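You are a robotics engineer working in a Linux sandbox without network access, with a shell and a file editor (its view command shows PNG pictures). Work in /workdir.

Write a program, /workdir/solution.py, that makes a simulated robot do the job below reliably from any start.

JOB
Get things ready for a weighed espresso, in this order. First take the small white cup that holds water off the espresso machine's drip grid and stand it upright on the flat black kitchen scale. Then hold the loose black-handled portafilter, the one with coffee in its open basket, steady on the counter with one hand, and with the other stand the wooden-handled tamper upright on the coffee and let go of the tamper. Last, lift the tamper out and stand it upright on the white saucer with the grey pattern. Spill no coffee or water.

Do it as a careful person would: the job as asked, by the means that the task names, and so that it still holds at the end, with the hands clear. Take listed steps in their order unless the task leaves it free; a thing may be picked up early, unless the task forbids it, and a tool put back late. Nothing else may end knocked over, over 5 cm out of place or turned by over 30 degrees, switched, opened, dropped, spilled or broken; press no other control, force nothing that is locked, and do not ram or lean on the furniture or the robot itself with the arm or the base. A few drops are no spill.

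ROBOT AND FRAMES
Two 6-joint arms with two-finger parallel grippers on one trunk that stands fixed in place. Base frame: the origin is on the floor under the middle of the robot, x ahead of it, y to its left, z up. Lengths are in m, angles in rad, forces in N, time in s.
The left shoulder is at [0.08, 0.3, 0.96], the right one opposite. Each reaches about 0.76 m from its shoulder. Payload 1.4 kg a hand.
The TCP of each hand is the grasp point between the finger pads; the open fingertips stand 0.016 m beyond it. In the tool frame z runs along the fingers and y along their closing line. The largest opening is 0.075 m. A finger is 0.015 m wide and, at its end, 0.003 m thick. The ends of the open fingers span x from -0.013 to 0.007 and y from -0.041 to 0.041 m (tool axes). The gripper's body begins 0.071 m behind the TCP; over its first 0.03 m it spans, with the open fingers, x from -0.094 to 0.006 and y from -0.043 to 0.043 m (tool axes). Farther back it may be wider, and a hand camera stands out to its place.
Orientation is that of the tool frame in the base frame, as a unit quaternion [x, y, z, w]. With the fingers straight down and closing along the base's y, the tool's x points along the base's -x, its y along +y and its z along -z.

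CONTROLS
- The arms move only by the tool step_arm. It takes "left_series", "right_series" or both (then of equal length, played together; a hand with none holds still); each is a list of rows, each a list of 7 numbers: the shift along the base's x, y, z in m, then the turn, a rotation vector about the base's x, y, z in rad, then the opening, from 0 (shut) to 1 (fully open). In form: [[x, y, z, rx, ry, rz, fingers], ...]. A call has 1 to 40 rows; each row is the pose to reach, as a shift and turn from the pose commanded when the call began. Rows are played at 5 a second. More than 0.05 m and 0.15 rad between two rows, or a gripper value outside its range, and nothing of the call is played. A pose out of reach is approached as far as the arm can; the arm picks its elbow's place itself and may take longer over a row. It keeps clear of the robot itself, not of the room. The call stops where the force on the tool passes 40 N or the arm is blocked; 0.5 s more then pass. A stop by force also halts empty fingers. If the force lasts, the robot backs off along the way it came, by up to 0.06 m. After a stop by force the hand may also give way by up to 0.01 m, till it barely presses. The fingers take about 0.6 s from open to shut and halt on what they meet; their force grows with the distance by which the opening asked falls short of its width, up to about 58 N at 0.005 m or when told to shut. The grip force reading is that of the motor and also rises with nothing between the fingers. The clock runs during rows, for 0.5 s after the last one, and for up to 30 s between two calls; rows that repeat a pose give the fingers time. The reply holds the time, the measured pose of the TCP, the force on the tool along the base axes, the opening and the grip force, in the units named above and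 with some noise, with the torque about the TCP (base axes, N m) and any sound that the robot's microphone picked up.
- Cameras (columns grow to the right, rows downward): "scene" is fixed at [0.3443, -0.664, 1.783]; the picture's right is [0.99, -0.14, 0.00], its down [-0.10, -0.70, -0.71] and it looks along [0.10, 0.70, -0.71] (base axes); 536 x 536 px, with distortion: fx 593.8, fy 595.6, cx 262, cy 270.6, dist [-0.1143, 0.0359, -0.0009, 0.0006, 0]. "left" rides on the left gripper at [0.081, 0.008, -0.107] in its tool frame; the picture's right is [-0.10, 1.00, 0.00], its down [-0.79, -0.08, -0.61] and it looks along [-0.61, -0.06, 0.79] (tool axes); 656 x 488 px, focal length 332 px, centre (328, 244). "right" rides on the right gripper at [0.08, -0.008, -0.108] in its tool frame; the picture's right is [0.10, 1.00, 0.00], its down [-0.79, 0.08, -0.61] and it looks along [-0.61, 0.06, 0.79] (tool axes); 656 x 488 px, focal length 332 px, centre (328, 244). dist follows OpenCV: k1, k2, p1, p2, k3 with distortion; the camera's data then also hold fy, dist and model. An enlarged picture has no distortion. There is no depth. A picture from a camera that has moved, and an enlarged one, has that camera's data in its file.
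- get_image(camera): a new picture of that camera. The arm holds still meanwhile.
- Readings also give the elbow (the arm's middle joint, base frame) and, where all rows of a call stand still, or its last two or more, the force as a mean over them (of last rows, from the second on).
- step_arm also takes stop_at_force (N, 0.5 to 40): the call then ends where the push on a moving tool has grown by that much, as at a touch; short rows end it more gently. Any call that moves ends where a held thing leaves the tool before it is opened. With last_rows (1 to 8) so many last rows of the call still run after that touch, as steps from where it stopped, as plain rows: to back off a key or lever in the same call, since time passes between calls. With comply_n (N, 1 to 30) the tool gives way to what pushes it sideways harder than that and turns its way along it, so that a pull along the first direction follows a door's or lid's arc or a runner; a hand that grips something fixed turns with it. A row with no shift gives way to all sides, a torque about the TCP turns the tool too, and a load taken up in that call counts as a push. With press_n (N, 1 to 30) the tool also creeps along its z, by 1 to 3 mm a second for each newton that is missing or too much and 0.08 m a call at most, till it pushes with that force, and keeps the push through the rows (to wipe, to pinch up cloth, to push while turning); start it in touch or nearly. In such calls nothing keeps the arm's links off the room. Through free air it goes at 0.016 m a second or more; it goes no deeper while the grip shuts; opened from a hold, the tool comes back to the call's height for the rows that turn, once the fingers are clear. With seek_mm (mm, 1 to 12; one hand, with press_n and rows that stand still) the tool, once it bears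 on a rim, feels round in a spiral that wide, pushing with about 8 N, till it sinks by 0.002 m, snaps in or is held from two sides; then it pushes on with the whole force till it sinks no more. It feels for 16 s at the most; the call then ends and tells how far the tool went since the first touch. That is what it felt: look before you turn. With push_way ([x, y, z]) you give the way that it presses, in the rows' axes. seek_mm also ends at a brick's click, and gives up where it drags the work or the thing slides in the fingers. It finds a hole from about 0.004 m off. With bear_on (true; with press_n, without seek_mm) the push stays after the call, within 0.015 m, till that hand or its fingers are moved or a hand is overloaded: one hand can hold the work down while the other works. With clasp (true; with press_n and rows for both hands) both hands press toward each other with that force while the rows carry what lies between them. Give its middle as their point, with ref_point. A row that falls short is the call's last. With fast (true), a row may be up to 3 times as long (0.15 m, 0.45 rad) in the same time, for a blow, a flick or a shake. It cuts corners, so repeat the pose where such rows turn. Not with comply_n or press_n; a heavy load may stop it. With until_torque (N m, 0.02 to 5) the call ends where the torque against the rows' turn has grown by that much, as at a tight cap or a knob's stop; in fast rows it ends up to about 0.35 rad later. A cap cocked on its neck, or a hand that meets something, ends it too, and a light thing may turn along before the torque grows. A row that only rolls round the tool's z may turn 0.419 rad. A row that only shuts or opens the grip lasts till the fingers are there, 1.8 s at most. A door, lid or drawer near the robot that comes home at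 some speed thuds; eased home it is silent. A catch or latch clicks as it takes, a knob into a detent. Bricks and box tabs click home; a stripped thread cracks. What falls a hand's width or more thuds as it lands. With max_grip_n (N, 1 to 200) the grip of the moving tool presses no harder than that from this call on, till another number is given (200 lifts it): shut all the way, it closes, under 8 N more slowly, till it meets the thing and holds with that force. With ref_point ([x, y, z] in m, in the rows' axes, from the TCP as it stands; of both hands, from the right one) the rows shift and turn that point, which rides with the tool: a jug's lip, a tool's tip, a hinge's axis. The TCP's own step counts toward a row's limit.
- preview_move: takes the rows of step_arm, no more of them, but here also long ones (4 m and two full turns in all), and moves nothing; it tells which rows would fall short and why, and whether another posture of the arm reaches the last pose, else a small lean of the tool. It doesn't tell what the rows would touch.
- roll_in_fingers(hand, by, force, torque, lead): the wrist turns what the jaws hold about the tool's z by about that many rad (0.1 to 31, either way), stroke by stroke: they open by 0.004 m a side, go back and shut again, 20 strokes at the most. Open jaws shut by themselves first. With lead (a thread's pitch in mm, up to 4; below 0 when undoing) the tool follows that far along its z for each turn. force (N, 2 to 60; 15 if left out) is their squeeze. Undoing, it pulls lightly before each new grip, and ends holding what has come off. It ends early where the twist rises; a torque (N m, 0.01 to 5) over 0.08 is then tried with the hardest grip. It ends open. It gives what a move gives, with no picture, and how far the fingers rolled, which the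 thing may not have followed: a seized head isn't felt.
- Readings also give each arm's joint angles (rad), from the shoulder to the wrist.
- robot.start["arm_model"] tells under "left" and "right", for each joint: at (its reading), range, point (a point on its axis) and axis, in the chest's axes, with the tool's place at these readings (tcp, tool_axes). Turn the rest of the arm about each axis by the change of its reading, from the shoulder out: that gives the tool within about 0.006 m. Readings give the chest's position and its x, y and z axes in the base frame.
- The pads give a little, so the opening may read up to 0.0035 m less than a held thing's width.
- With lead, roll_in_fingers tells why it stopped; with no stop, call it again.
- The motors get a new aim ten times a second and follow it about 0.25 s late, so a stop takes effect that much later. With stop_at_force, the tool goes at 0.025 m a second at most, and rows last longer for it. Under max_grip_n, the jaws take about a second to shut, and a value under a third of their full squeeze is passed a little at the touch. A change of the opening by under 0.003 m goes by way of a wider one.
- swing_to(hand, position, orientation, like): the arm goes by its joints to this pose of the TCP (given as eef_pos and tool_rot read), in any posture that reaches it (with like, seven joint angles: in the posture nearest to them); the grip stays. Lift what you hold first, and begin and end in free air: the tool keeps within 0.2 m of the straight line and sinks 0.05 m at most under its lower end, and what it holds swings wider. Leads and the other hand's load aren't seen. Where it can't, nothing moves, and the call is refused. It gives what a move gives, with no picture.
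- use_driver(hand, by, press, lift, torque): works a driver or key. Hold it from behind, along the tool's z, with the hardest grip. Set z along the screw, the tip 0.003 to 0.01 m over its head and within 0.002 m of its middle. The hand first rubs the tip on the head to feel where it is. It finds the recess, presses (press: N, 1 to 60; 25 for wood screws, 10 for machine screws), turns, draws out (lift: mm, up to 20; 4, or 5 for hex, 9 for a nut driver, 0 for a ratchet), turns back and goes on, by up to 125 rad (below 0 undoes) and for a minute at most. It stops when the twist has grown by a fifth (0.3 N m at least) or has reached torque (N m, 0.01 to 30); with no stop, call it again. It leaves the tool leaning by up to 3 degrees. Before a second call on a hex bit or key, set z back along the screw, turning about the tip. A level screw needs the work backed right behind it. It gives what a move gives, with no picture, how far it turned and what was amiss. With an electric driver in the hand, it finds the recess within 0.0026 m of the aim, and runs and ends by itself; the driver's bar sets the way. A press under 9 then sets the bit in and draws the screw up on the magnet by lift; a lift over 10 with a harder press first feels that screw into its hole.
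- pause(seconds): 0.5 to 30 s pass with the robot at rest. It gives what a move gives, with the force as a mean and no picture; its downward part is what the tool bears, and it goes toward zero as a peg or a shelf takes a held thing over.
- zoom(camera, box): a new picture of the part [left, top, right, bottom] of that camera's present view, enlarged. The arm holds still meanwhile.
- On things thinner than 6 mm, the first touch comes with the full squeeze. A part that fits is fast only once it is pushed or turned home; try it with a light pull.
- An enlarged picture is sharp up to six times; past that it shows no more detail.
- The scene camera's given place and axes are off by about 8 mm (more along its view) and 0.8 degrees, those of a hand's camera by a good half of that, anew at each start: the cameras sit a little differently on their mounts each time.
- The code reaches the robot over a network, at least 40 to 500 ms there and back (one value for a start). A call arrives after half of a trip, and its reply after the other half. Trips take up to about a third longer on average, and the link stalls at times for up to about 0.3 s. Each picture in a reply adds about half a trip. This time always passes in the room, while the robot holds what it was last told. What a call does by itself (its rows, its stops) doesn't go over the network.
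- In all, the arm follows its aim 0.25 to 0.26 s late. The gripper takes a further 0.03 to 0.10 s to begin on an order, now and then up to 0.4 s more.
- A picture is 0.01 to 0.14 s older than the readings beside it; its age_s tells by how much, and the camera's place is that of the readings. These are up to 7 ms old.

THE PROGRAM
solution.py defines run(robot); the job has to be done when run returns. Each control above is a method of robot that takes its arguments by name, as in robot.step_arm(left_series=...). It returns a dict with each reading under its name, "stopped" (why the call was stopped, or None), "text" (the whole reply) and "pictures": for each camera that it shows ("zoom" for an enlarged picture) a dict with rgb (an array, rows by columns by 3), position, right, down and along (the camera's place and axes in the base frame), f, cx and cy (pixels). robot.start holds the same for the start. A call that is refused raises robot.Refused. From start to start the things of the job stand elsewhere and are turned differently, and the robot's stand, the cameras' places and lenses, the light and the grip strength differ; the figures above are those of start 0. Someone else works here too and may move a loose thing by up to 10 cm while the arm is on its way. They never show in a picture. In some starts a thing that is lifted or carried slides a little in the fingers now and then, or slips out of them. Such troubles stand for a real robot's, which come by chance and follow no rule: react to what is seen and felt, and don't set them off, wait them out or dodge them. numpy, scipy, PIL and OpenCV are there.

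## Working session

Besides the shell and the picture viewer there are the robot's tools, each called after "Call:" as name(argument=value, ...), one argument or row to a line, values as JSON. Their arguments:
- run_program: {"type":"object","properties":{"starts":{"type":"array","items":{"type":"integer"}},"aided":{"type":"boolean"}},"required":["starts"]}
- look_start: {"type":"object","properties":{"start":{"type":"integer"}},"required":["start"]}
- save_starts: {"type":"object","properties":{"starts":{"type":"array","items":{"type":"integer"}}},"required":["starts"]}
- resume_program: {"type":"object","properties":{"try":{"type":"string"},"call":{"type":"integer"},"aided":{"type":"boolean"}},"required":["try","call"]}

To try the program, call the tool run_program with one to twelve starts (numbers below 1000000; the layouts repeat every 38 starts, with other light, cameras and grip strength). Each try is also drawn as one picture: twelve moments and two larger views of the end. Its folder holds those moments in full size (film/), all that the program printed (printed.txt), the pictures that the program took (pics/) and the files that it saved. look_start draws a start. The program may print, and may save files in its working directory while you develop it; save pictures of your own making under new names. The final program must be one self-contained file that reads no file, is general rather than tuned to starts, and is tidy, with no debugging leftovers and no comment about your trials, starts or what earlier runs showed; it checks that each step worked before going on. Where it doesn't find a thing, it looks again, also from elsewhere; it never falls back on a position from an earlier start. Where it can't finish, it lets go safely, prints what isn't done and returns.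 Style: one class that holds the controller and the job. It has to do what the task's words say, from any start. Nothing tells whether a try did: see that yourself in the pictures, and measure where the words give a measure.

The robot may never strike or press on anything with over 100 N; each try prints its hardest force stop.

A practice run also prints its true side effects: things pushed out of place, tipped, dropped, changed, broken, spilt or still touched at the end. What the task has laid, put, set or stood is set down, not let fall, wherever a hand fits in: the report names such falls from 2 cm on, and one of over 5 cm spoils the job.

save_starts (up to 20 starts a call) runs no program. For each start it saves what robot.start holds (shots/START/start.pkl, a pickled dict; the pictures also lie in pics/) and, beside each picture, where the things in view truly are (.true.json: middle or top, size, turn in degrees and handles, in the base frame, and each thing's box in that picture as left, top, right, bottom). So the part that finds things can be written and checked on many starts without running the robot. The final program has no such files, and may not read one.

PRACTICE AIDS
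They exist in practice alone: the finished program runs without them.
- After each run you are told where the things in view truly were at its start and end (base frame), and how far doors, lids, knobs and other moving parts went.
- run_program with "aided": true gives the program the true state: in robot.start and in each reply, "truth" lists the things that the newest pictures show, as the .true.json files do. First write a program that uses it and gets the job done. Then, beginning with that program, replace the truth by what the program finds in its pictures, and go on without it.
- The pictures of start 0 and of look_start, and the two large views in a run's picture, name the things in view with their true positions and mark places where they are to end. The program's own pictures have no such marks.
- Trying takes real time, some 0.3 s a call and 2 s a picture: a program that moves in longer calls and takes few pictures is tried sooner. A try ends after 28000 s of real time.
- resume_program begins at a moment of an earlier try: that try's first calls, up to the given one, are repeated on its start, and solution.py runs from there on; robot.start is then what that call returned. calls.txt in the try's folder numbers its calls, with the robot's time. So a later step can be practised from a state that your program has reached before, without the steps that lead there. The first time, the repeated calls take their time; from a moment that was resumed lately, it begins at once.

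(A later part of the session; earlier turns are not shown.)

```bash
cd /workdir; cat dev/things.py; cat /tmp/sv.py
```

```text
from see import *

COUNTER, COUNTER_FRONT = .905, -.47
NONE = np.zeros((0, 8))


def post(tone, *knots):
    return bar(tone, *[(0, 0, z, r) for r, z in knots])


def thing(**facts):
    """A model: solids to keep clear of, probes for its colours, bodies and lines for its edges, and how it is gripped."""
    return SimpleNamespace(**{'height': 0, 'bodies': (), 'lines': NONE, 'gap': .005, 'swing': 0, 'twist': .04, 'share': .4, 'credit': 0, 'slack': 0,
                              'haunt': (-.3, -.05, .18, .5), 'rest': (.001, .005, .005), **facts})


CUP = [(0, 0), (14, 0), (14.9, 4), (18.8, 8), (24.2, 15), (27.4, 24), (30, 35), (31.3, 51), (30.5, 52.9), (28.3, 52.3), (27, 30), (15, 8), (0, 6)]
EAR = bar(WHITE, *[(x, 0, z, 4.4) for x, z in [(30, 19.3), (34, 20.7), (38, 22.8), (41, 25.2), (43.5, 28.3), (45.5, 31.5), (46.8, 35),
                                               (47.4, 39.5), (46, 43.4), (43, 45.7), (38.5, 46.2), (33.5, 45)]])
TAMPER = [(0, 0), (28.5, 0), (28.5, 5.5), (12.5, 17), (12, 20), (10.3, 30), (11.2, 40), (12.5, 48.3), (14.9, 55.5), (18.9, 62),
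          (20.8, 67), (20.9, 72), (20.3, 77), (17.1, 81.6), (12.7, 83.8), (8, 85.4), (0, 86)]
BASKET = [(0, -32.5), (23.8, -31.5), (29.6, -25.4), (33.8, -18.2), (33.8, -3.5), (35, -1.2), (33.7, 0), (31.4, 0), (28.9, -.5), (28.9, -12), (0, -12)]
HANDLE = [(0, -62.4), (10, -62.4), (13.3, 21.6), (15.7, 24.2), (15.6, 55.2), (12.5, 59.2), (0, 60.2)]
HEAD = [(0, -60), (43, -60), (43, 15), (53, 15), (53, 65), (51, 67), (0, 67)]
LEVER = [(0, -28.5), (6.2, -28.5), (10, 20), (7, 24), (0, 25)]
SAUCER = hoop(WHITE, (0, 0, 15.5), 59.5, count=120)
SCALE = hoop(DARK, (0, 0, 16), 20, (90, 65), 120)
TRAY = bar(DARK, *[(-83, y, 101, 0) for y in range(-120, 541, 110)])[1::2]

# The machine's frame: on the counter under the group head that holds the locked portafilter.
MACHINE = [block((-.085, -.23, 0), (.12, .545, .095)), block((.09, -.23, 0), (.5, .545, .45)),
           rod((0, 0, .235), (-.171, .03, .197), .016), rod((-.036, -.19, .282), (-.053, -.195, .125), .006), rod((0, .165, .195), (.02, .165, .35), .01),
           rod((0, 0, .17), (0, 0, .25), .04), rod((0, 0, .245), (0, 0, .405), .055), rod((0, .322, .245), (0, .322, .405), .055),
           rod((0, 0, .405), (-.092, .049, .415), .012), rod((0, .322, .405), (-.092, .371, .415), .012)]
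ROOM = [(c, a, h + (.008 * (r == 0), .008 * (r == 0), .008 * (r > 0)), r + .008 * (r > 0)) for c, a, h, r in MACHINE] + [
    block((-.195, -.01, 0), (-.05, .13, .018)), block((-.185, -.01, 0), (-.08, .07, .034)),
    block((-.235, -.9, 0), (.3, -.45, .115)), block((-.48, .62, 0), (.1, 1, .04))]
THINGS = {
    'machine': thing(solids=MACHINE, lines=TRAY, gap=.008, swing=.06, twist=.02, share=.1, credit=.15, haunt=(.8, -.15, .12, .7), rest=(.002, .003, .003),
                     bodies=[turned(HANDLE, (), (-110.8, 19.5, 210.5), 102.8 * DEG * heading(260 * DEG))]
                     + [turned(HEAD, (3,), (0, y, 325)) for y in (0, 322)]
                     + [turned(LEVER, (), (-68.9, y + 36.6, 412), 85 * DEG * heading(242 * DEG)) for y in (0, 322)],
                     probes=np.concatenate([bar(DARK, (-52, 9, 224, 10), (-165, 29, 198, 15)), TRAY[::3]]
                                           + [bar(WOOD, (-45, y + 24, 410, 6.5), (-88, y + 47, 414, 10)) for y in (0, 322)]
                                           + [hoop(DARK, (0, y, 366), 56, count=12) for y in (0, 322)])),
    'scale': thing(solids=[block((-.11, -.085, 0), (.11, .085, .018))], lines=SCALE, probes=SCALE, gap=.01, swing=.5, haunt=(-.3, .1, .15, .45)),
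    'saucer': thing(solids=[rod((0, 0, 0), (0, 0, .016), .06)], lines=SAUCER, probes=SAUCER[::3]),
    'tamper': thing(solids=[rod((0, 0, 0), (0, 0, .012), .0285), rod((0, 0, 0), (0, 0, .086), .021)], bodies=[turned(TAMPER, (2,))],
                    probes=np.r_[post(WOOD, (11, 22), (11.5, 44), (20, 66), (20.5, 79)), hoop(WOOD, (0, 0, 75), 20, count=8)],
                    grip=.07, seat=vec(-.004, 0, -.002), width=(.033, .046), weight=3.6, force=200, lift=(0, .035)),
    'portafilter': thing(solids=[rod((0, 0, -.068), (0, 0, 0), .04), rod((.04, 0, -.024), (.178, 0, -.055), .016)],
                         bodies=[turned(BASKET, (8,)), turned(HANDLE, (), (117, 0, -41.8), 102.8 * DEG * Y)],
                         probes=np.r_[hoop(DARK, (0, 0, 0), 28), bar(DARK, (60, 0, -28.6, 10.6), (170, 0, -53.8, 15.6))],
                         height=.068, share=.25, credit=.12, swing=np.pi, rest=(.003, .01, .04), seat=vec(-.002, 0, .003), width=(.015, .032), weight=4.5, force=200, lift=(0, .011)),
    'cup': thing(solids=[rod((0, 0, 0), (0, 0, .053), .032), rod((.042, 0, .02), (.042, 0, .052), .01)], bodies=[turned(CUP)], lines=EAR,
                 probes=np.r_[EAR, post(WHITE, (26, 20), (30, 35), (31, 51)), hoop(WHITE, (0, 0, 52), 31, count=12)],
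                 height=.1, haunt=(-.01, .2, .06, .33), gap=.004, swing=np.pi, twist=.25, grip=.032, seat=vec(-.001, 0, .002), slack=.005, width=(.05, .066), weight=1.5, force=30, lift=(.015, .018)),
}
# replays the first survey of recorded runs
import sys,glob,json,re; sys.path.insert(0,'/workdir/dev')
import core; core.ALL=len(sys.argv)>2 and sys.argv[1]=='all'
from debug import *
from job import *
from truth import layout
from PIL import Image
def pic(d,stem):
    p=json.load(open(f'{d}/pics/{stem}.json')); p['rgb']=np.array(Image.open(f'{d}/pics/{stem}.png').convert('RGB')); return p
for d in sys.argv[2:]:
    n=int(d.split('start')[1]); M=pickle.load(open(d+'/moves.pkl','rb')); stems=sorted(os.path.basename(f)[:-4] for f in glob.glob(d+'/pics/*.png'))
    first=[s for s in stems if not s.startswith('000')][:3]; k=int(first[0][:3])-2
    class R:
        start={**M[0][1],'pictures':{c:pic(d,'000_'+c) for c in CAMERAS}}
        def get_image(s,camera): return {'pictures':{camera:pic(d,[x for x in first if x.endswith(camera)][0])}}
    class J(Job):
        def log(s,*a):
            if a[0]=='find' and (a[1]=='cup' or not a[3]) or 'MOVED' in a[0]: print('   ',*a)
    b=J(R()); t=time.time()
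    for i in range(1,k+1): b.read.update(M[i][1])
    for h in SIDE: b.doubt(h,.002,.002,.003,.006,.006,.006)
    views=[b.view(c) for c in CAMERAS]; ok=[b.locate(views,x) for x in THINGS]; W=layout(n%38)
    T=dict(machine=W['o']+(.783,.07,.905),scale=W['scale']-.018*Z,saucer=W['saucer'],tamper=W['tamper'],portafilter=W['basket'],cup=W['cup'])
    print(n,'%.0fs'%(time.time()-t),*['%s %s'%(x[:3],'%.0f'%(norm(b.pose(x)[0]-T[x])*1e3) if o else 'NO') for x,o in zip(THINGS,ok)],flush=True)
```

```bash
cd /workdir; cat dev/job.py | sed -n 1,300p
```

```text
from core import *
from contextlib import suppress
from itertools import product

PITCHES, SWINGS = np.arange(-10, 76, 2.5) * DEG, np.arange(-75, 76, 15) * DEG
LOOKOUTS = (0, 60), (0, 30), (-.45, 35), (-.45, 60), (.4, 60), (.3, 35)
MIDDLE = np.arange(-.2, .21, .04), np.array([-150, -120, -90, -65, 65, 90, 120, 150, 180]) * DEG
ENOUGH, AMPLE, NEAR = .012, .025, .06
SEATS = {'scale': vec(.018, 0, .018), 'saucer': vec(0, 0, .005), 'portafilter': vec(0, 0, -.009)}


def handle_grips():
    """Poses of the tool on the portafilter's handle, in its frame, and what speaks against each."""
    far, slant, lean, flip = grid((.05, .056, .075, .09, .105, .12), np.arange(-40, 41, 20) * DEG, np.arange(40, 141, 10) * DEG, (1, -1))
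    along = unit(vec(1, 0, -.227))
    y = turn(slant[:, None] * along) @ Y
    z = along * np.cos(lean)[:, None] + np.cross(y, along) * np.sin(lean)[:, None]
    rots = np.stack([np.cross(y, z) * flip[:, None], y * flip[:, None], z], -1)
    places = vec(far, 0, -.0152 - .227 * far) - rots @ THINGS['portafilter'].seat
    rim = ((.035 * heading(np.arange(-40, 41, 10) * DEG) - places[:, None]) @ rots)[..., 0].min(1)
    keep = (far > .07) | (rim > .009)
    return places[keep], rots[keep], .007 * abs(slant[keep])


def leaning(merit):
    """The merit of each pitch where the cup may be set down with the hand pitched up to two steps more."""
    return np.max([np.roll(merit, -steps, -1) - .003 * steps for steps in range(3)], 0)


def jointly(a, b):
    """The merit of two moves with one grip: mostly that of the worse one."""
    return np.minimum(a, b) + .1 * (a + b)


class Job(Core):

    # Planning

    def room(self, hand, places, rots, shifts, **options):
        """The least clearance over some shifts of each pose, as far as it matters."""
        gaps = np.full(places[..., 0].size, AMPLE)
        for shift in shifts:
            keep = gaps > -.01
            gaps[keep] = np.minimum(gaps[keep], self.clearance(hand, (places + shift).reshape(-1, 3)[keep], rots.reshape(-1, 3, 3)[keep], **options))
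        return gaps.reshape(places.shape[:-1])

    def way_up(self, name, rots):
        back, up = THINGS[name].lift
        return up * Z - back * heading(bearing(rots[..., 2]))

    def grips(self, hand, name, feet, skip=(), more=()):
        """For a turned thing standing at each of some places: the tool's poses and their merit by place, yaw and pitch."""
        model = THINGS[name]
        rots = aim(bearing(feet - shoulder(hand))[..., None, None] + SWINGS[:, None], PITCHES)
        places = feet[..., None, None, :] + model.grip * Z - rots @ model.seat
        places -= rots[..., 2] * np.clip((ENOUGH - self.joints(hand, places, rots)[1]) / 3, 0, model.slack)[..., None]
        gaps = self.room(hand, places, rots, [0, -.05 * rots[..., 2], self.way_up(name, rots)], skip=[name, *skip], more=more, width=OPENING, alone=True)
        return places, rots, gaps - .001 * abs(SWINGS)[:, None] - .002 * abs(PITCHES - .9)

    def grips_now(self, hand, name):
        """The same for the place where the thing stands, with the other hand if that is holding something."""
        place, rot = self.pose(name)
        foot = place + THINGS[name].grip * (rot[:, 2] - Z)
        places, rots, merits = self.grips(hand, name, foot, more=self.spheres(OTHER[hand]) if self.opening[OTHER[hand]] < 1 else ())
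        if name == 'cup':
            ear = np.arccos(heading(bearing(rots[..., 2])) @ rot[:, 0]) / DEG
            merits = np.minimum(merits, np.interp(ear, (50, 100, 130, 155), (AMPLE, ENOUGH + .003, .003, AMPLE)))
        return places, rots, merits

    def free_spots(self, name, more=()):
        """Places on the counter and on the front of the drip grid where a turned thing can stand with room round it."""
        machine = self.pose('machine')[0]
        spots = vec(*grid(machine[0] + np.arange(-.425, -.2, .035), np.arange(-.7, .7, .05)), COUNTER)
        spots = spots[np.min([distance(solid, spots + .012 * Z) for solid in [*self.solids([name]), *more]], 0) > .06]
        if name == 'cup':
            spots = np.r_[spots, machine + vec(-.057, np.arange(.14, .23, .02), .1)]
        return spots

    def plan_leg(self, name, ends, more=(), aside=False):
        """The next carry toward a goal: the hand, the merit of each pitch at the carry's end, and that end or None for the goal.

        ends gives for each hand the merit of each pitch at the goal; more is what will stand in the way of the last carry.
        With aside, the thing first has to leave its place."""
        here = self.pose(name)[0]
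        starts = {hand: self.grips_now(hand, name)[2].max(0) for hand in SIDE if self.opening[hand] == 1}
        options = [(np.minimum(self.grips(hand, name, here, more=more)[2].max(0), ends[hand]), hand, None) for hand in ends if hand in starts and not aside]
        if max([np.minimum(end, starts[hand]).max() for end, hand, _ in options], default=0) < ENOUGH:
            spots = self.free_spots(name, more)
            onward = np.max([np.minimum(self.grips(hand, name, spots, more=more)[2], ends[hand]).max((1, 2)) for hand in ends], 0)
            for spot, rest in zip(spots[onward > 0], onward[onward > 0]):
                for hand in starts:
                    if starts[hand].max() > -.01:
                        options.append((np.minimum(self.grips(hand, name, spot)[2].max(0), rest), hand, spot))

        def worth(end, hand, spot):
            return jointly(starts[hand], end).max() - (0 if spot is None else .006 + .02 * norm(spot - here) + .1 * (spot[2] - COUNTER))

        best = max(options, key=lambda option: worth(*option), default=None)
        if not best or np.minimum(starts[best[1]], best[0]).max() < -.008:
            raise Trouble(f'no hand can take the {name} where it has to go')
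        self.log('plan', name, *best[1:], '%.4f' % np.minimum(starts[best[1]], best[0]).max(), 'pitch %d' % (PITCHES[jointly(starts[best[1]], best[0]).argmax()] / DEG))
        return best[1], best[0], best[2]

    def handle_room(self, hand, place, rot, skip=(), more=()):
        """The tool's poses on the handle of the portafilter at a pose, and their merit."""
        places, rots, flaws = handle_grips()
        places, rots = place + places @ rot.T, rot @ rots
        more = [*posed(THINGS['portafilter'].solids[:1], place, rot), *more]
        return places, rots, self.room(hand, places, rots, [0, -.05 * rots[..., 2]], skip=['portafilter', *skip], more=more, width=OPENING, alone=True) - flaws

    def plan_hold(self, place, rot):
        """The best way to hold the portafilter at a pose and bring the tamper in with the other hand."""
        plans, own = [SimpleNamespace(merit=-1)], posed(THINGS['portafilter'].solids, place, rot)
        for hand, other in OTHER.items():
            places, rots, merits = self.handle_room(hand, place, rot, ['tamper'], [rod(place, place + .12 * Z, .03)])
            if merits.max() < 0:
                continue
            tables = [self.grips(other, 'tamper', foot, ['portafilter'], own) for foot in (place + SEATS['portafilter'], self.pose('tamper')[0])]
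            bodies = [balls(other, inverse(other, tcp[merit > 0], axes[merit > 0])[0], OPENING) for tcp, axes, merit in tables]
            for i in np.argsort(-merits)[:20]:
                centres, radii = balls(hand, inverse(hand, places[i], rots[i])[0], .04)
                tamp, pick = [np.minimum(merit, merits[i]) for _, _, merit in tables]
                for merit, (_, _, alone), (theirs, sizes) in zip((tamp, pick), tables, bodies):
                    gaps = (norm(theirs[:, :, None] - centres) - radii - sizes[:, None]).min((1, 2), initial=1)
                    merit[alone > 0] = np.minimum(merit[alone > 0], gaps - .012)
                tamp[:, PITCHES < .6] = -1
                plans.append(SimpleNamespace(merit=max(np.minimum(tamp.max(0), pick.max(0)).max(), tamp.max() - .009), hand=hand, grip=i, shift=None,
                                             ends={other: tamp.max(0)}, body=[(c, None, None, r + .012) for c, r in zip(centres, radii)]))
        return max(plans, key=lambda plan: plan.merit)

    def shifts(self, place, rot, skip=()):
        """Each hand's best grips, near the basket and far from it, for carrying the portafilter to a pose.

        Gives their merit, the hand, the grip and the tool's poses at both ends."""
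        options, far, up = [], handle_grips()[0][:, 0], THINGS['portafilter'].lift[1] * Z
        points = place + skin(THINGS['portafilter'].solids) @ rot.T
        space = min(distance(solid, points).min() for solid in self.solids(['portafilter', *skip])) + .004
        for hand in SIDE:
            (starts, frames, first), (ends, rots, last) = (self.handle_room(hand, *pose, skip) for pose in (self.pose('portafilter'), (place, rot)))
            merits = np.minimum(first, last).clip(max=space)
            merits += np.interp(far, (NEAR, .07, .12), (.006, 0, -.005)) * (merits > 0)
            best = [np.where(kind, merits, -1).argmax() for kind in (far < NEAR, far > NEAR)]
            options += [(merits[i], hand, i, (starts[i] + up, frames[i]), (ends[i] + up, rots[i])) for i in best]
        return sorted(options, key=lambda option: -option[0])

    def sweep(self, option, skip=()):
        """The solids that the portafilter passes through in such a carry, or None if it has no clear way."""
        _, hand, grip, start, end = option
        place, rot = among(handle_grips(), grip)
        solids = posed(THINGS['portafilter'].solids, -place @ rot, rot.T)
        chain = self.route(hand, start, end, ('portafilter', skin(solids)), width=.022, alone=True, skip=skip)
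        return chain and [solid for a, b in zip(chain, chain[1:]) for pose in zip(*between(a, b, np.linspace(0, 1, 4))) for solid in posed(solids, *pose)]

    def plan_regrip(self, place, rot):
        """The merit of a pose of the portafilter for taking it near the basket, where it can be lifted over things."""
        near = handle_grips()[0][:, 0] < NEAR
        return SimpleNamespace(merit=max(self.handle_room(hand, place, rot)[2][near].max() for hand in SIDE), body=[])

    def plan_shift(self, judge, region, skip=()):
        """The best plan that judge makes for a pose in a region, with the carry that brings the portafilter there, or None.

        The things in skip may be put aside first."""
        (place, rot), (x, y, yaw) = self.pose('portafilter'), grid(np.arange(.38, .53, .035), *region)
        places, rots = vec(x, y, place[2]), turn(yaw[:, None] * Z)
        points = places[:, None] + skin(THINGS['portafilter'].solids) @ np.swapaxes(rots, 1, 2)
        free = np.min([distance(solid, points).min(1) for solid in self.solids(['portafilter', *skip])], 0) > .025
        free &= (points[..., 0].min(1) > self.front() + .015) & (stride((place, rot), (places, rots)) > .05)
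        costs = .02 * norm(places - place) + .002 * norm(rotvec(rots @ rot.T))
        best, worth, tries = None, -1, 0
        for k in np.argsort(costs):
            least = max(.008, worth + costs[k])
            if not free[k] or tries > (8 if best else 24) or least > AMPLE - .004:
                continue
            options = [option for option in self.shifts(places[k], rots[k], skip) if option[0] + .004 > least]
            plan = options and judge(places[k], rots[k])
            for option in options if plan and plan.merit > least else []:
                swept, tries = self.sweep(option, skip), tries + 1
                if swept:
                    best, worth = plan, min(option[0] + .004, plan.merit) - costs[k]
                    plan.shift, plan.blocked, plan.body = (*option[1:3], places[k], rots[k]), bool(skip), plan.body + swept
                    self.log('turn', skip, *option[1:3], places[k], '%d' % (yaw[k] / DEG), 'shift %.3f hold %.3f' % (option[0], plan.merit), tries)
                    break
        return best

    def plan_tamp(self):
        """A plan for holding the portafilter where it lies or, if both hands have no room there, for shifting it."""
        place, rot = self.pose('portafilter')
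        plan = self.plan_hold(place, rot)
        self.log('hold %.3f' % plan.merit)
        if plan.merit < (.003 if self.trail else .007):
            plan = self.plan_shift(self.plan_hold, MIDDLE) or self.plan_shift(self.plan_hold, MIDDLE, ['tamper']) or plan
        if plan.merit < 0:
            plan = self.plan_shift(self.plan_regrip, (place[1] + np.arange(-.08, .09, .04), bearing(rot[:, 0]) + np.arange(-1, 1.1, .5)))
        if not plan:
            raise Trouble('both hands have no room at the portafilter')
        return plan

    def plan_return(self, place, rot):
        """The best carry of the portafilter to a pose or close to it, or None."""
        nudges = [(0, 0, 0), *product((-.015, .015), (-.015, .015), (-.15, .15))]
        poses = [(place + (x, y, 0), turn(yaw * Z) @ rot) for x, y, yaw in nudges]
        options = [(option[0] + .006 * (k == 0), option, pose) for k, pose in enumerate(poses) for option in self.shifts(*pose) if option[0] > -.005]
        for _, option, pose in sorted(options, key=lambda option: -option[0])[:12]:
            if self.sweep(option):
                self.log('back', option[:3], pose[0] - place)
                return *option[1:3], *pose
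        return None

    # Looking round

    def see(self, camera, *names):
        view = self.view(camera)
        return [self.look(view, name) for name in names]

    def confirm(self, name, *cameras):
        """Makes sure of a thing's place with the first camera that shows it; if none does, searches round about."""
        views = []
        for camera in cameras:
            views.append(self.view(camera))
            if self.look(views[-1], name):
                return
        if not any(self.look(view, name, True) for view in views):
            raise Trouble(f'the {name} is not to be seen')

    def locate(self, views, name):
        """Looks for a thing where it should be, then round about, then wherever it may have stood at first."""
        if name in self.belief:
            if any([self.look(view, name) for view in views]) or any(self.look(view, name, True) for view in views):
                return True
            if abs(self.pose(name)[0][2] - COUNTER - THINGS[name].height) > .012:
                return False
        return (name == 'machine' or 'machine' in self.belief) and self.find(views, name)

    def survey(self, first):
        """Finds every thing, looking from further places while one is missing."""
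        missing = [name for name in THINGS if name != 'machine' or name not in self.belief]
        for outward, pitch in LOOKOUTS[first:] + LOOKOUTS[:first]:
            for hand in SIDE:
                self.park(hand, outward, pitch * DEG)
            views = [self.view(camera) for camera in CAMERAS]
            missing = [name for name in THINGS if (name != 'machine' or name in missing) and not self.locate(views, name) and name in missing]
            if not missing:
                return
        raise Trouble(f'the {missing[0]} is not to be found')

    def inspect(self, name):
        """Looks from close by at a thing that seems to be at the end of the arms' reach."""
        place = self.pose(name)[0] + THINGS[name].grip * Z
        hand = min(SIDE, key=lambda hand: norm(place - shoulder(hand)))
        if norm(place - shoulder(hand)) > .7 and self.grips_now(hand, name)[2].max() < ENOUGH / 2:
            rot = aim(bearing(place - shoulder(hand)), 12 * DEG)
            self.travel(hand, *self.stand_off(hand, place - .02 * rot[:, 2], rot))
            self.confirm(name, hand, 'scene')
            self.see(hand, 'machine')

    # Taking hold and letting go

    def stand_off(self, hand, place, rot):
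        """A pose short of the given one from which the hand's camera sees what lies there, past any load."""
        if self.held[hand]:
            ahead = heading(bearing(rot[:, 1]) - np.pi / 2)
            side = np.cross(Z, ahead) * np.sign(np.cross(Z, ahead) @ (self.pose(hand)[0] - place) + 1e-9)
            steps = np.array([(.05, .06), (.05, -.06), (.08, .04), (.08, -.04), (.08, 0), (.04, 0), (0, 0)]) @ [-ahead, side]
        else:
            steps = np.array([(.1, .03), (.08, .03), (.08, 0), (.06, .02), (.05, 0)]) @ [-rot[:, 2], Z]
        gaps = self.clearance(hand, place + steps, np.broadcast_to(rot, (len(steps), 3, 3)), self.load(hand))
        return place + steps[np.minimum(gaps, ENOUGH).argmax()], rot

    def take(self, hand, name, options):
        """Closes in on a thing, looking as it goes, and grips it. options() gives the tool's poses at the thing and their merit."""
        model, grip = THINGS[name], None
        for looks in range(5):
            places, rots, merits = options()
            grip = grip if looks and merits[grip] > merits.max() - .003 else np.unravel_index(merits.argmax(), merits.shape)
            self.log('take', name, hand, grip, '%.4f' % merits[grip])
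            if merits[grip] < -.01 or looks == 4:
                raise Trouble(f'the {hand} hand has no room to take the {name}')
            goal = self.stand_off(hand, places[grip], rots[grip])
            if looks and stride(self.pose(hand), goal) < .045:
                break
            self.travel(hand, *goal)
            self.confirm(name, hand, 'scene')
        if self.pose(name)[0][2] > COUNTER + .09:
            self.see(hand, 'machine')
        for back in .06, .03, 0, 0, 0:
            before = self.pose(name)[0]
            self.move(hand, places[grip] - back * rots[grip][:, 2], rots[grip], within=.002 + back / 20)
            found = self.see(hand, name)[0]
            places, rots, merits = options()
            if not found and back > .05 or norm(self.pose(name)[0] - before) > .025 or merits[grip] < -.014:
                raise Trouble(f'the {name} is not where it was')
            miss = (places[grip] - self.pose(hand)[0]) @ rots[grip]
            self.log('miss', miss * 1e3)
            if not back and (not found or (abs(miss) < (.004, .002, .004)).all()):
                break
        self.fingers(hand, 0, model.force)
        self.doubt(name, .002, .002, .001, .02, .02, .05)
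        self.show('taken')
        if not self.gripping(hand, name):
            raise Trouble(f'the {hand} hand missed the {name}')
```

```bash
cd /workdir; cat dev/job.py | sed -n 300,600p
```

```text
            raise Trouble(f'the {hand} hand missed the {name}')

    def gripping(self, hand, name):
        return THINGS[name].width[0] < self.width(hand) < THINGS[name].width[1]

    def lift(self, hand, name):
        self.held[hand], self.origin = name, self.pose(name)
        place, rot = self.pose(hand)
        self.move(hand, place + self.way_up(name, rot), pace=.005, within=.004)
        self.mind(hand)
        self.show('lifted')

    def mind(self, hand, *marks):
        """Checks that a hand still has its load, and how it sits there now."""
        if not self.gripping(hand, self.held[hand]):
            raise Trouble(f'the {self.held[hand]} has slipped')
        return self.see(hand, self.held[hand], *marks)

    def pick(self, hand, name, end):
        def options():
            places, rots, merits = self.grips_now(hand, name)
            return places, rots, jointly(merits, end)
        self.take(hand, name, options)
        self.lift(hand, name)

    def touch_down(self, hand, height):
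        """Lowers the load by about a height and on, till what is under it takes its weight and the hand sinks no more."""
        for _ in range(12):
            way, (tcp, rot) = np.clip(height, .003, .03) + .005, self.pose(hand)
            self.follow(hand, [(tcp, rot), (tcp - way * Z, rot)], .003, bear=False)
            gone = tcp[2] - self.pose(hand)[0][2]
            height -= gone
            self.show('down %.4f of %.4f' % (gone, way))
            if gone < way - .003:
                return

    def let_go(self, hand):
        """Opens a hand, draws it back and sees where its load stands."""
        name, self.held[hand] = self.held[hand], None
        if name and self.gripping(hand, name):
            self.doubt(name, .003, .003, .003, .03, .03, .05)
        elif name:
            place, rot = self.pose(name)
            self.put(name, np.r_[place[:2], self.surface(name)], rot, .03)
            self.doubt(name, 0, 0, .02, .08, .08, 0)
        self.fingers(hand, OPENING)
        tcp, rot = self.pose(hand)
        self.move(hand, tcp - .055 * rot[:, 2], within=.006)
        if name:
            self.confirm(name, hand, 'scene')
        self.show('stood')

    # Carrying

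    def carrying(self, hand, place, yaw, lean=0):
        """The tool's pose that brings the thing it holds to a place, level, with its closing line at that yaw."""
        (tcp, rot), (foot, axes) = self.pose(hand), self.pose(self.held[hand])
        change = turn(np.cross(axes[:, 2], Z))
        change = turn(lean * heading(yaw)) @ turn((yaw - bearing(change @ rot[:, 1])) * Z) @ change
        return place + change @ (tcp - foot), change @ rot

    def carry(self, hand, goal):
        """Carries a load to the pose goal(), stopping now and then to see how it sits."""
        for _ in range(8):
            chain, rest = self.way(hand, goal()), .2
            for k, (a, b) in enumerate(zip(chain, chain[1:])):
                if stride(a, b) > rest + .03:
                    chain = chain[:k + 1] + [*zip(*between(a, b, [max(rest, 0) / stride(a, b)]))]
                    break
                rest -= stride(a, b)
            self.follow(hand, chain, .014)
            self.mind(hand)
            if stride(self.pose(hand), goal()) < .025:
                return
        raise Trouble(f'the {self.held[hand]} does not get there')

    def set_ways(self, hand, targets):
        """For each of some places: the merit of standing the held thing there, and the yaw and lean that this takes."""
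        name = self.held[hand]
        pitch = abs(PITCHES + np.arcsin(self.pose(hand)[1][:, 2] @ self.pose(name)[1][:, 2])).argmin()
        _, rots, merits = self.grips(hand, name, targets, more=self.spheres(OTHER[hand]) if self.opening[OTHER[hand]] < 1 else ())
        merits = merits[..., pitch:pitch + (4 if name == 'cup' else 1)]
        merits = merits - .003 * np.arange(merits.shape[-1])
        best = [np.unravel_index(merit.argmax(), merit.shape) for merit in merits]
        return merits.max((1, 2)), [(bearing(rot[swing, 0, :, 1]), PITCHES[steps] - PITCHES[0]) for rot, (swing, steps) in zip(rots, best)]

    def bring(self, hand, target, height, support=None, lean=0):
        """Carries a turned thing to above target(), looking at its support on the way. Gives the yaw and lean at which it goes down."""
        for _ in range(3):
            planned = target()
            (merit,), (way,) = self.set_ways(hand, planned[None])
            way = way[0], way[1] + lean
            self.log('bring', np.array(way) / DEG, '%.4f' % merit)
            if merit < -.008:
                break
            if support:
                self.carry(hand, lambda: self.stand_off(hand, *self.carrying(hand, planned + height * Z, *way)))
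                self.confirm(support, hand, 'scene', OTHER[hand])
            if norm(target() - planned) < .025:
                self.carry(hand, lambda: self.carrying(hand, target() + height * Z, *way))
                return way
        raise Trouble(f'the {hand} hand has no room to set the {self.held[hand]} down')

    def lower(self, hand, target, way, *marks):
        """Sets the load down at target() and lets go."""
        for _ in range(3):
            self.move(hand, *self.carrying(hand, target() + .009 * Z, *way), pace=.005, within=.0025)
            self.mind(hand, *marks)
            miss = self.pose(self.held[hand])[0] - target()
            if norm(miss[:2]) < .004:
                break
        self.touch_down(hand, miss[2])
        self.let_go(hand)

    def stand(self, hand, spot):
        self.lower(hand, lambda: spot, self.bring(hand, lambda: spot, .02))

    def on(self, support):
        place, rot = self.pose(support)
        return place + rot @ SEATS[support]

    def relocate(self, name, support):
        """Stands a turned thing on its support, by way of other places where one grip doesn't serve."""
        for _ in range(4):
            if norm(self.pose(name)[0] - self.on(support)) < (.035 if name == 'cup' else .014):
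                return
            self.inspect(name)
            ends = {hand: self.grips(hand, name, self.on(support))[2].max(0) for hand in SIDE}
            hand, end, spot = self.plan_leg(name, {hand: leaning(merit) for hand, merit in ends.items()} if name == 'cup' else ends)
            if self.opening[OTHER[hand]] == 1:
                self.park(OTHER[hand])
            self.pick(hand, name, end)
            if self.opening[OTHER[hand]] < 1:
                self.let_go(OTHER[hand])
                self.park(OTHER[hand])
            if spot is None:
                self.lower(hand, lambda: self.on(support), self.bring(hand, lambda: self.on(support), .025, support), support)
            else:
                self.stand(hand, spot)
        raise Trouble(f'the {name} does not stand on the {support}')

    # The portafilter

    def grasp_handle(self, hand, grip):
        def options():
            places, rots, merits = self.handle_room(hand, *self.pose('portafilter'))
            if norm(self.pose('portafilter')[0] - planned) > .03:
                raise Trouble('the portafilter is not where it was')
            return places[[grip]], rots[[grip]], merits[[grip]]
        planned = self.pose('portafilter')[0]
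        self.park(OTHER[hand])
        self.take(hand, 'portafilter', options)

    def lay(self, hand, place, rot):
        """Carries the portafilter to a pose, as level as it lay, and sets it down."""
        def goal(height):
            (tcp, axes), (middle, frame) = self.pose(hand), self.pose('portafilter')
            change = turn((bearing(rot[:, 0]) - bearing(self.origin[1][:, 0])) * Z) @ self.origin[1] @ frame.T
            return place + height * Z + change @ (tcp - middle), change @ axes
        self.carry(hand, lambda: goal(THINGS['portafilter'].lift[1]))
        self.move(hand, *goal(.008), pace=.005)
        self.mind(hand)
        self.touch_down(hand, self.pose('portafilter')[0][2] - place[2])
        self.let_go(hand)

    def shift(self, hand, grip, place, rot):
        self.grasp_handle(hand, grip)
        self.trail.append(self.pose('portafilter'))
        self.lift(hand, 'portafilter')
        self.lay(hand, place, rot)

    def tamp(self):
        for _ in range(6):
            plan = self.plan_tamp()
            if plan.shift and not plan.blocked:
                self.shift(*plan.shift)
                continue
            hand, end, spot = self.plan_leg('tamper', plan.ends, plan.body, bool(plan.shift))
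            if spot is None:
                break
            self.park(OTHER[hand])
            self.pick(hand, 'tamper', end)
            self.stand(hand, spot)
        if plan.shift or spot is not None:
            raise Trouble('the tamper stands in the way')
        self.grasp_handle(plan.hand, plan.grip)
        self.pick(hand, 'tamper', end)
        self.insert(hand, self.bring(hand, lambda: self.on('portafilter'), .036, 'portafilter', -10 * DEG)[0])
        self.let_go(hand)
        if not self.seated():
            raise Trouble('the tamper does not stand on the coffee')

    def seated(self):
        """Whether the tamper stands upright in the basket, well below its rim."""
        (foot, axes), (middle, frame) = self.pose('tamper'), self.pose('portafilter')
        self.log('REL', (foot - middle) * 1e3, (self.true('tamper')[0] - self.true('portafilter')[0]) * 1e3 if self.tap.T else '')
        return norm((foot - middle)[:2]) < .006 and (foot - middle)[2] < -.005 and axes[:, 2] @ frame[:, 2] > np.cos(6 * DEG)

    def insert(self, hand, yaw):
        """Dips the near edge of the tamper's base into the basket, draws it against the wall and lets it down level."""
        def over(ahead, height, lean):
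            return self.carrying(hand, self.pose('portafilter')[0] + ahead * heading(yaw - np.pi / 2) + height * Z, yaw, lean * DEG)

        for _ in range(4):
            for height in .015, .01, .01, .01, .01:
                self.move(hand, *over(.005, height, -10), pace=.005, within=.002)
                seen = all(self.mind(hand, 'portafilter'))
                miss = self.pose(hand)[0] - over(.005, .01, -10)[0]
                if seen and norm(miss[:2]) < .0025 and miss[2] < .004:
                    break
            self.follow(hand, [self.pose(hand), over(.005, -.002, -10), over(-.004, -.005, -10), over(-.003, -.011, 0), over(0, -.011, 0)], .0025)
            self.show('in')
            self.touch_down(hand, 0)
            if all(self.mind(hand, 'portafilter')) and self.seated():
                return
            self.move(hand, self.pose(hand)[0] + .02 * Z, pace=.004)
        raise Trouble('the tamper does not go into the basket')

    def put_back(self):
        """Returns the portafilter to where it lay at first, if need be by way of the place where it lay next."""
        for _ in range(4):
            place, rot = self.pose('portafilter')
            if not self.trail or norm(place - self.trail[0][0]) < .03 and rot[:, 0] @ self.trail[0][1][:, 0] > .96:
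                return
            shift = self.plan_return(*self.trail[0]) or self.trail[1:] and self.plan_return(*self.trail[1])
            if not shift:
                break
            self.shift(*shift)
        raise Trouble('no hand can put the portafilter back')

    # The job

    def surface(self, name):
        """The height at which a thing comes to stand where it is."""
        place = self.pose(name)[0]
        for support, height in ('machine', .1), ('scale', .018), ('saucer', .005), ('portafilter', -.009):
            if support != name and distance(posed(THINGS[support].solids, *self.pose(support))[0], np.r_[place[:2], COUNTER + .01]) < 0:
                return self.pose(support)[0][2] + height
        return COUNTER + THINGS[name].height * (name == 'portafilter')

    def put_down(self, hand):
        """Sets a load down at a good place near by."""
        name = self.held[hand]
        if name == 'portafilter':
            return self.lay(hand, *self.origin)
        spots = self.free_spots(name)
        merits = np.minimum(self.set_ways(hand, spots)[0], ENOUGH) - .03 * norm(spots - self.pose(name)[0])
        self.stand(hand, spots[merits.argmax()])

    def free_hands(self):
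        for hand in sorted(SIDE, key=lambda hand: not self.held[hand]):
            if self.held[hand] and self.gripping(hand, self.held[hand]):
                with suppress(Trouble):
                    self.put_down(hand)
            name = self.held[hand]
            if name and self.gripping(hand, name):
                self.touch_down(hand, self.pose(name)[0][2] - self.surface(name))
            if self.opening[hand] < 1:
                with suppress(Trouble):
                    self.let_go(hand)

    def work(self):
        self.trail = []
        steps = [('standing the cup on the scale', lambda: self.relocate('cup', 'scale')),
                 ('standing the tamper on the coffee', self.tamp),
                 ('standing the tamper on the saucer', lambda: self.relocate('tamper', 'saucer')),
                 ('putting the portafilter back', self.put_back)]
        failures, lost = 0, True
        while steps and failures < 4:
            try:
                if lost:
                    self.free_hands()
                    self.survey(max(0, failures - 1))
                steps[0][1]()
                steps, failures, lost = steps[1:], 0, False
            except (Trouble, self.robot.Refused) as trouble:
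                print(f'Trouble with {steps[0][0]}: {trouble}.')
                self.log('TROUBLE', trouble)
                failures, lost = failures + 1, True
        self.free_hands()
        for hand in SIDE:
            with suppress(Trouble):
                self.park(hand)
        for what, _ in steps:
            print(f'Not done: {what}.')
```

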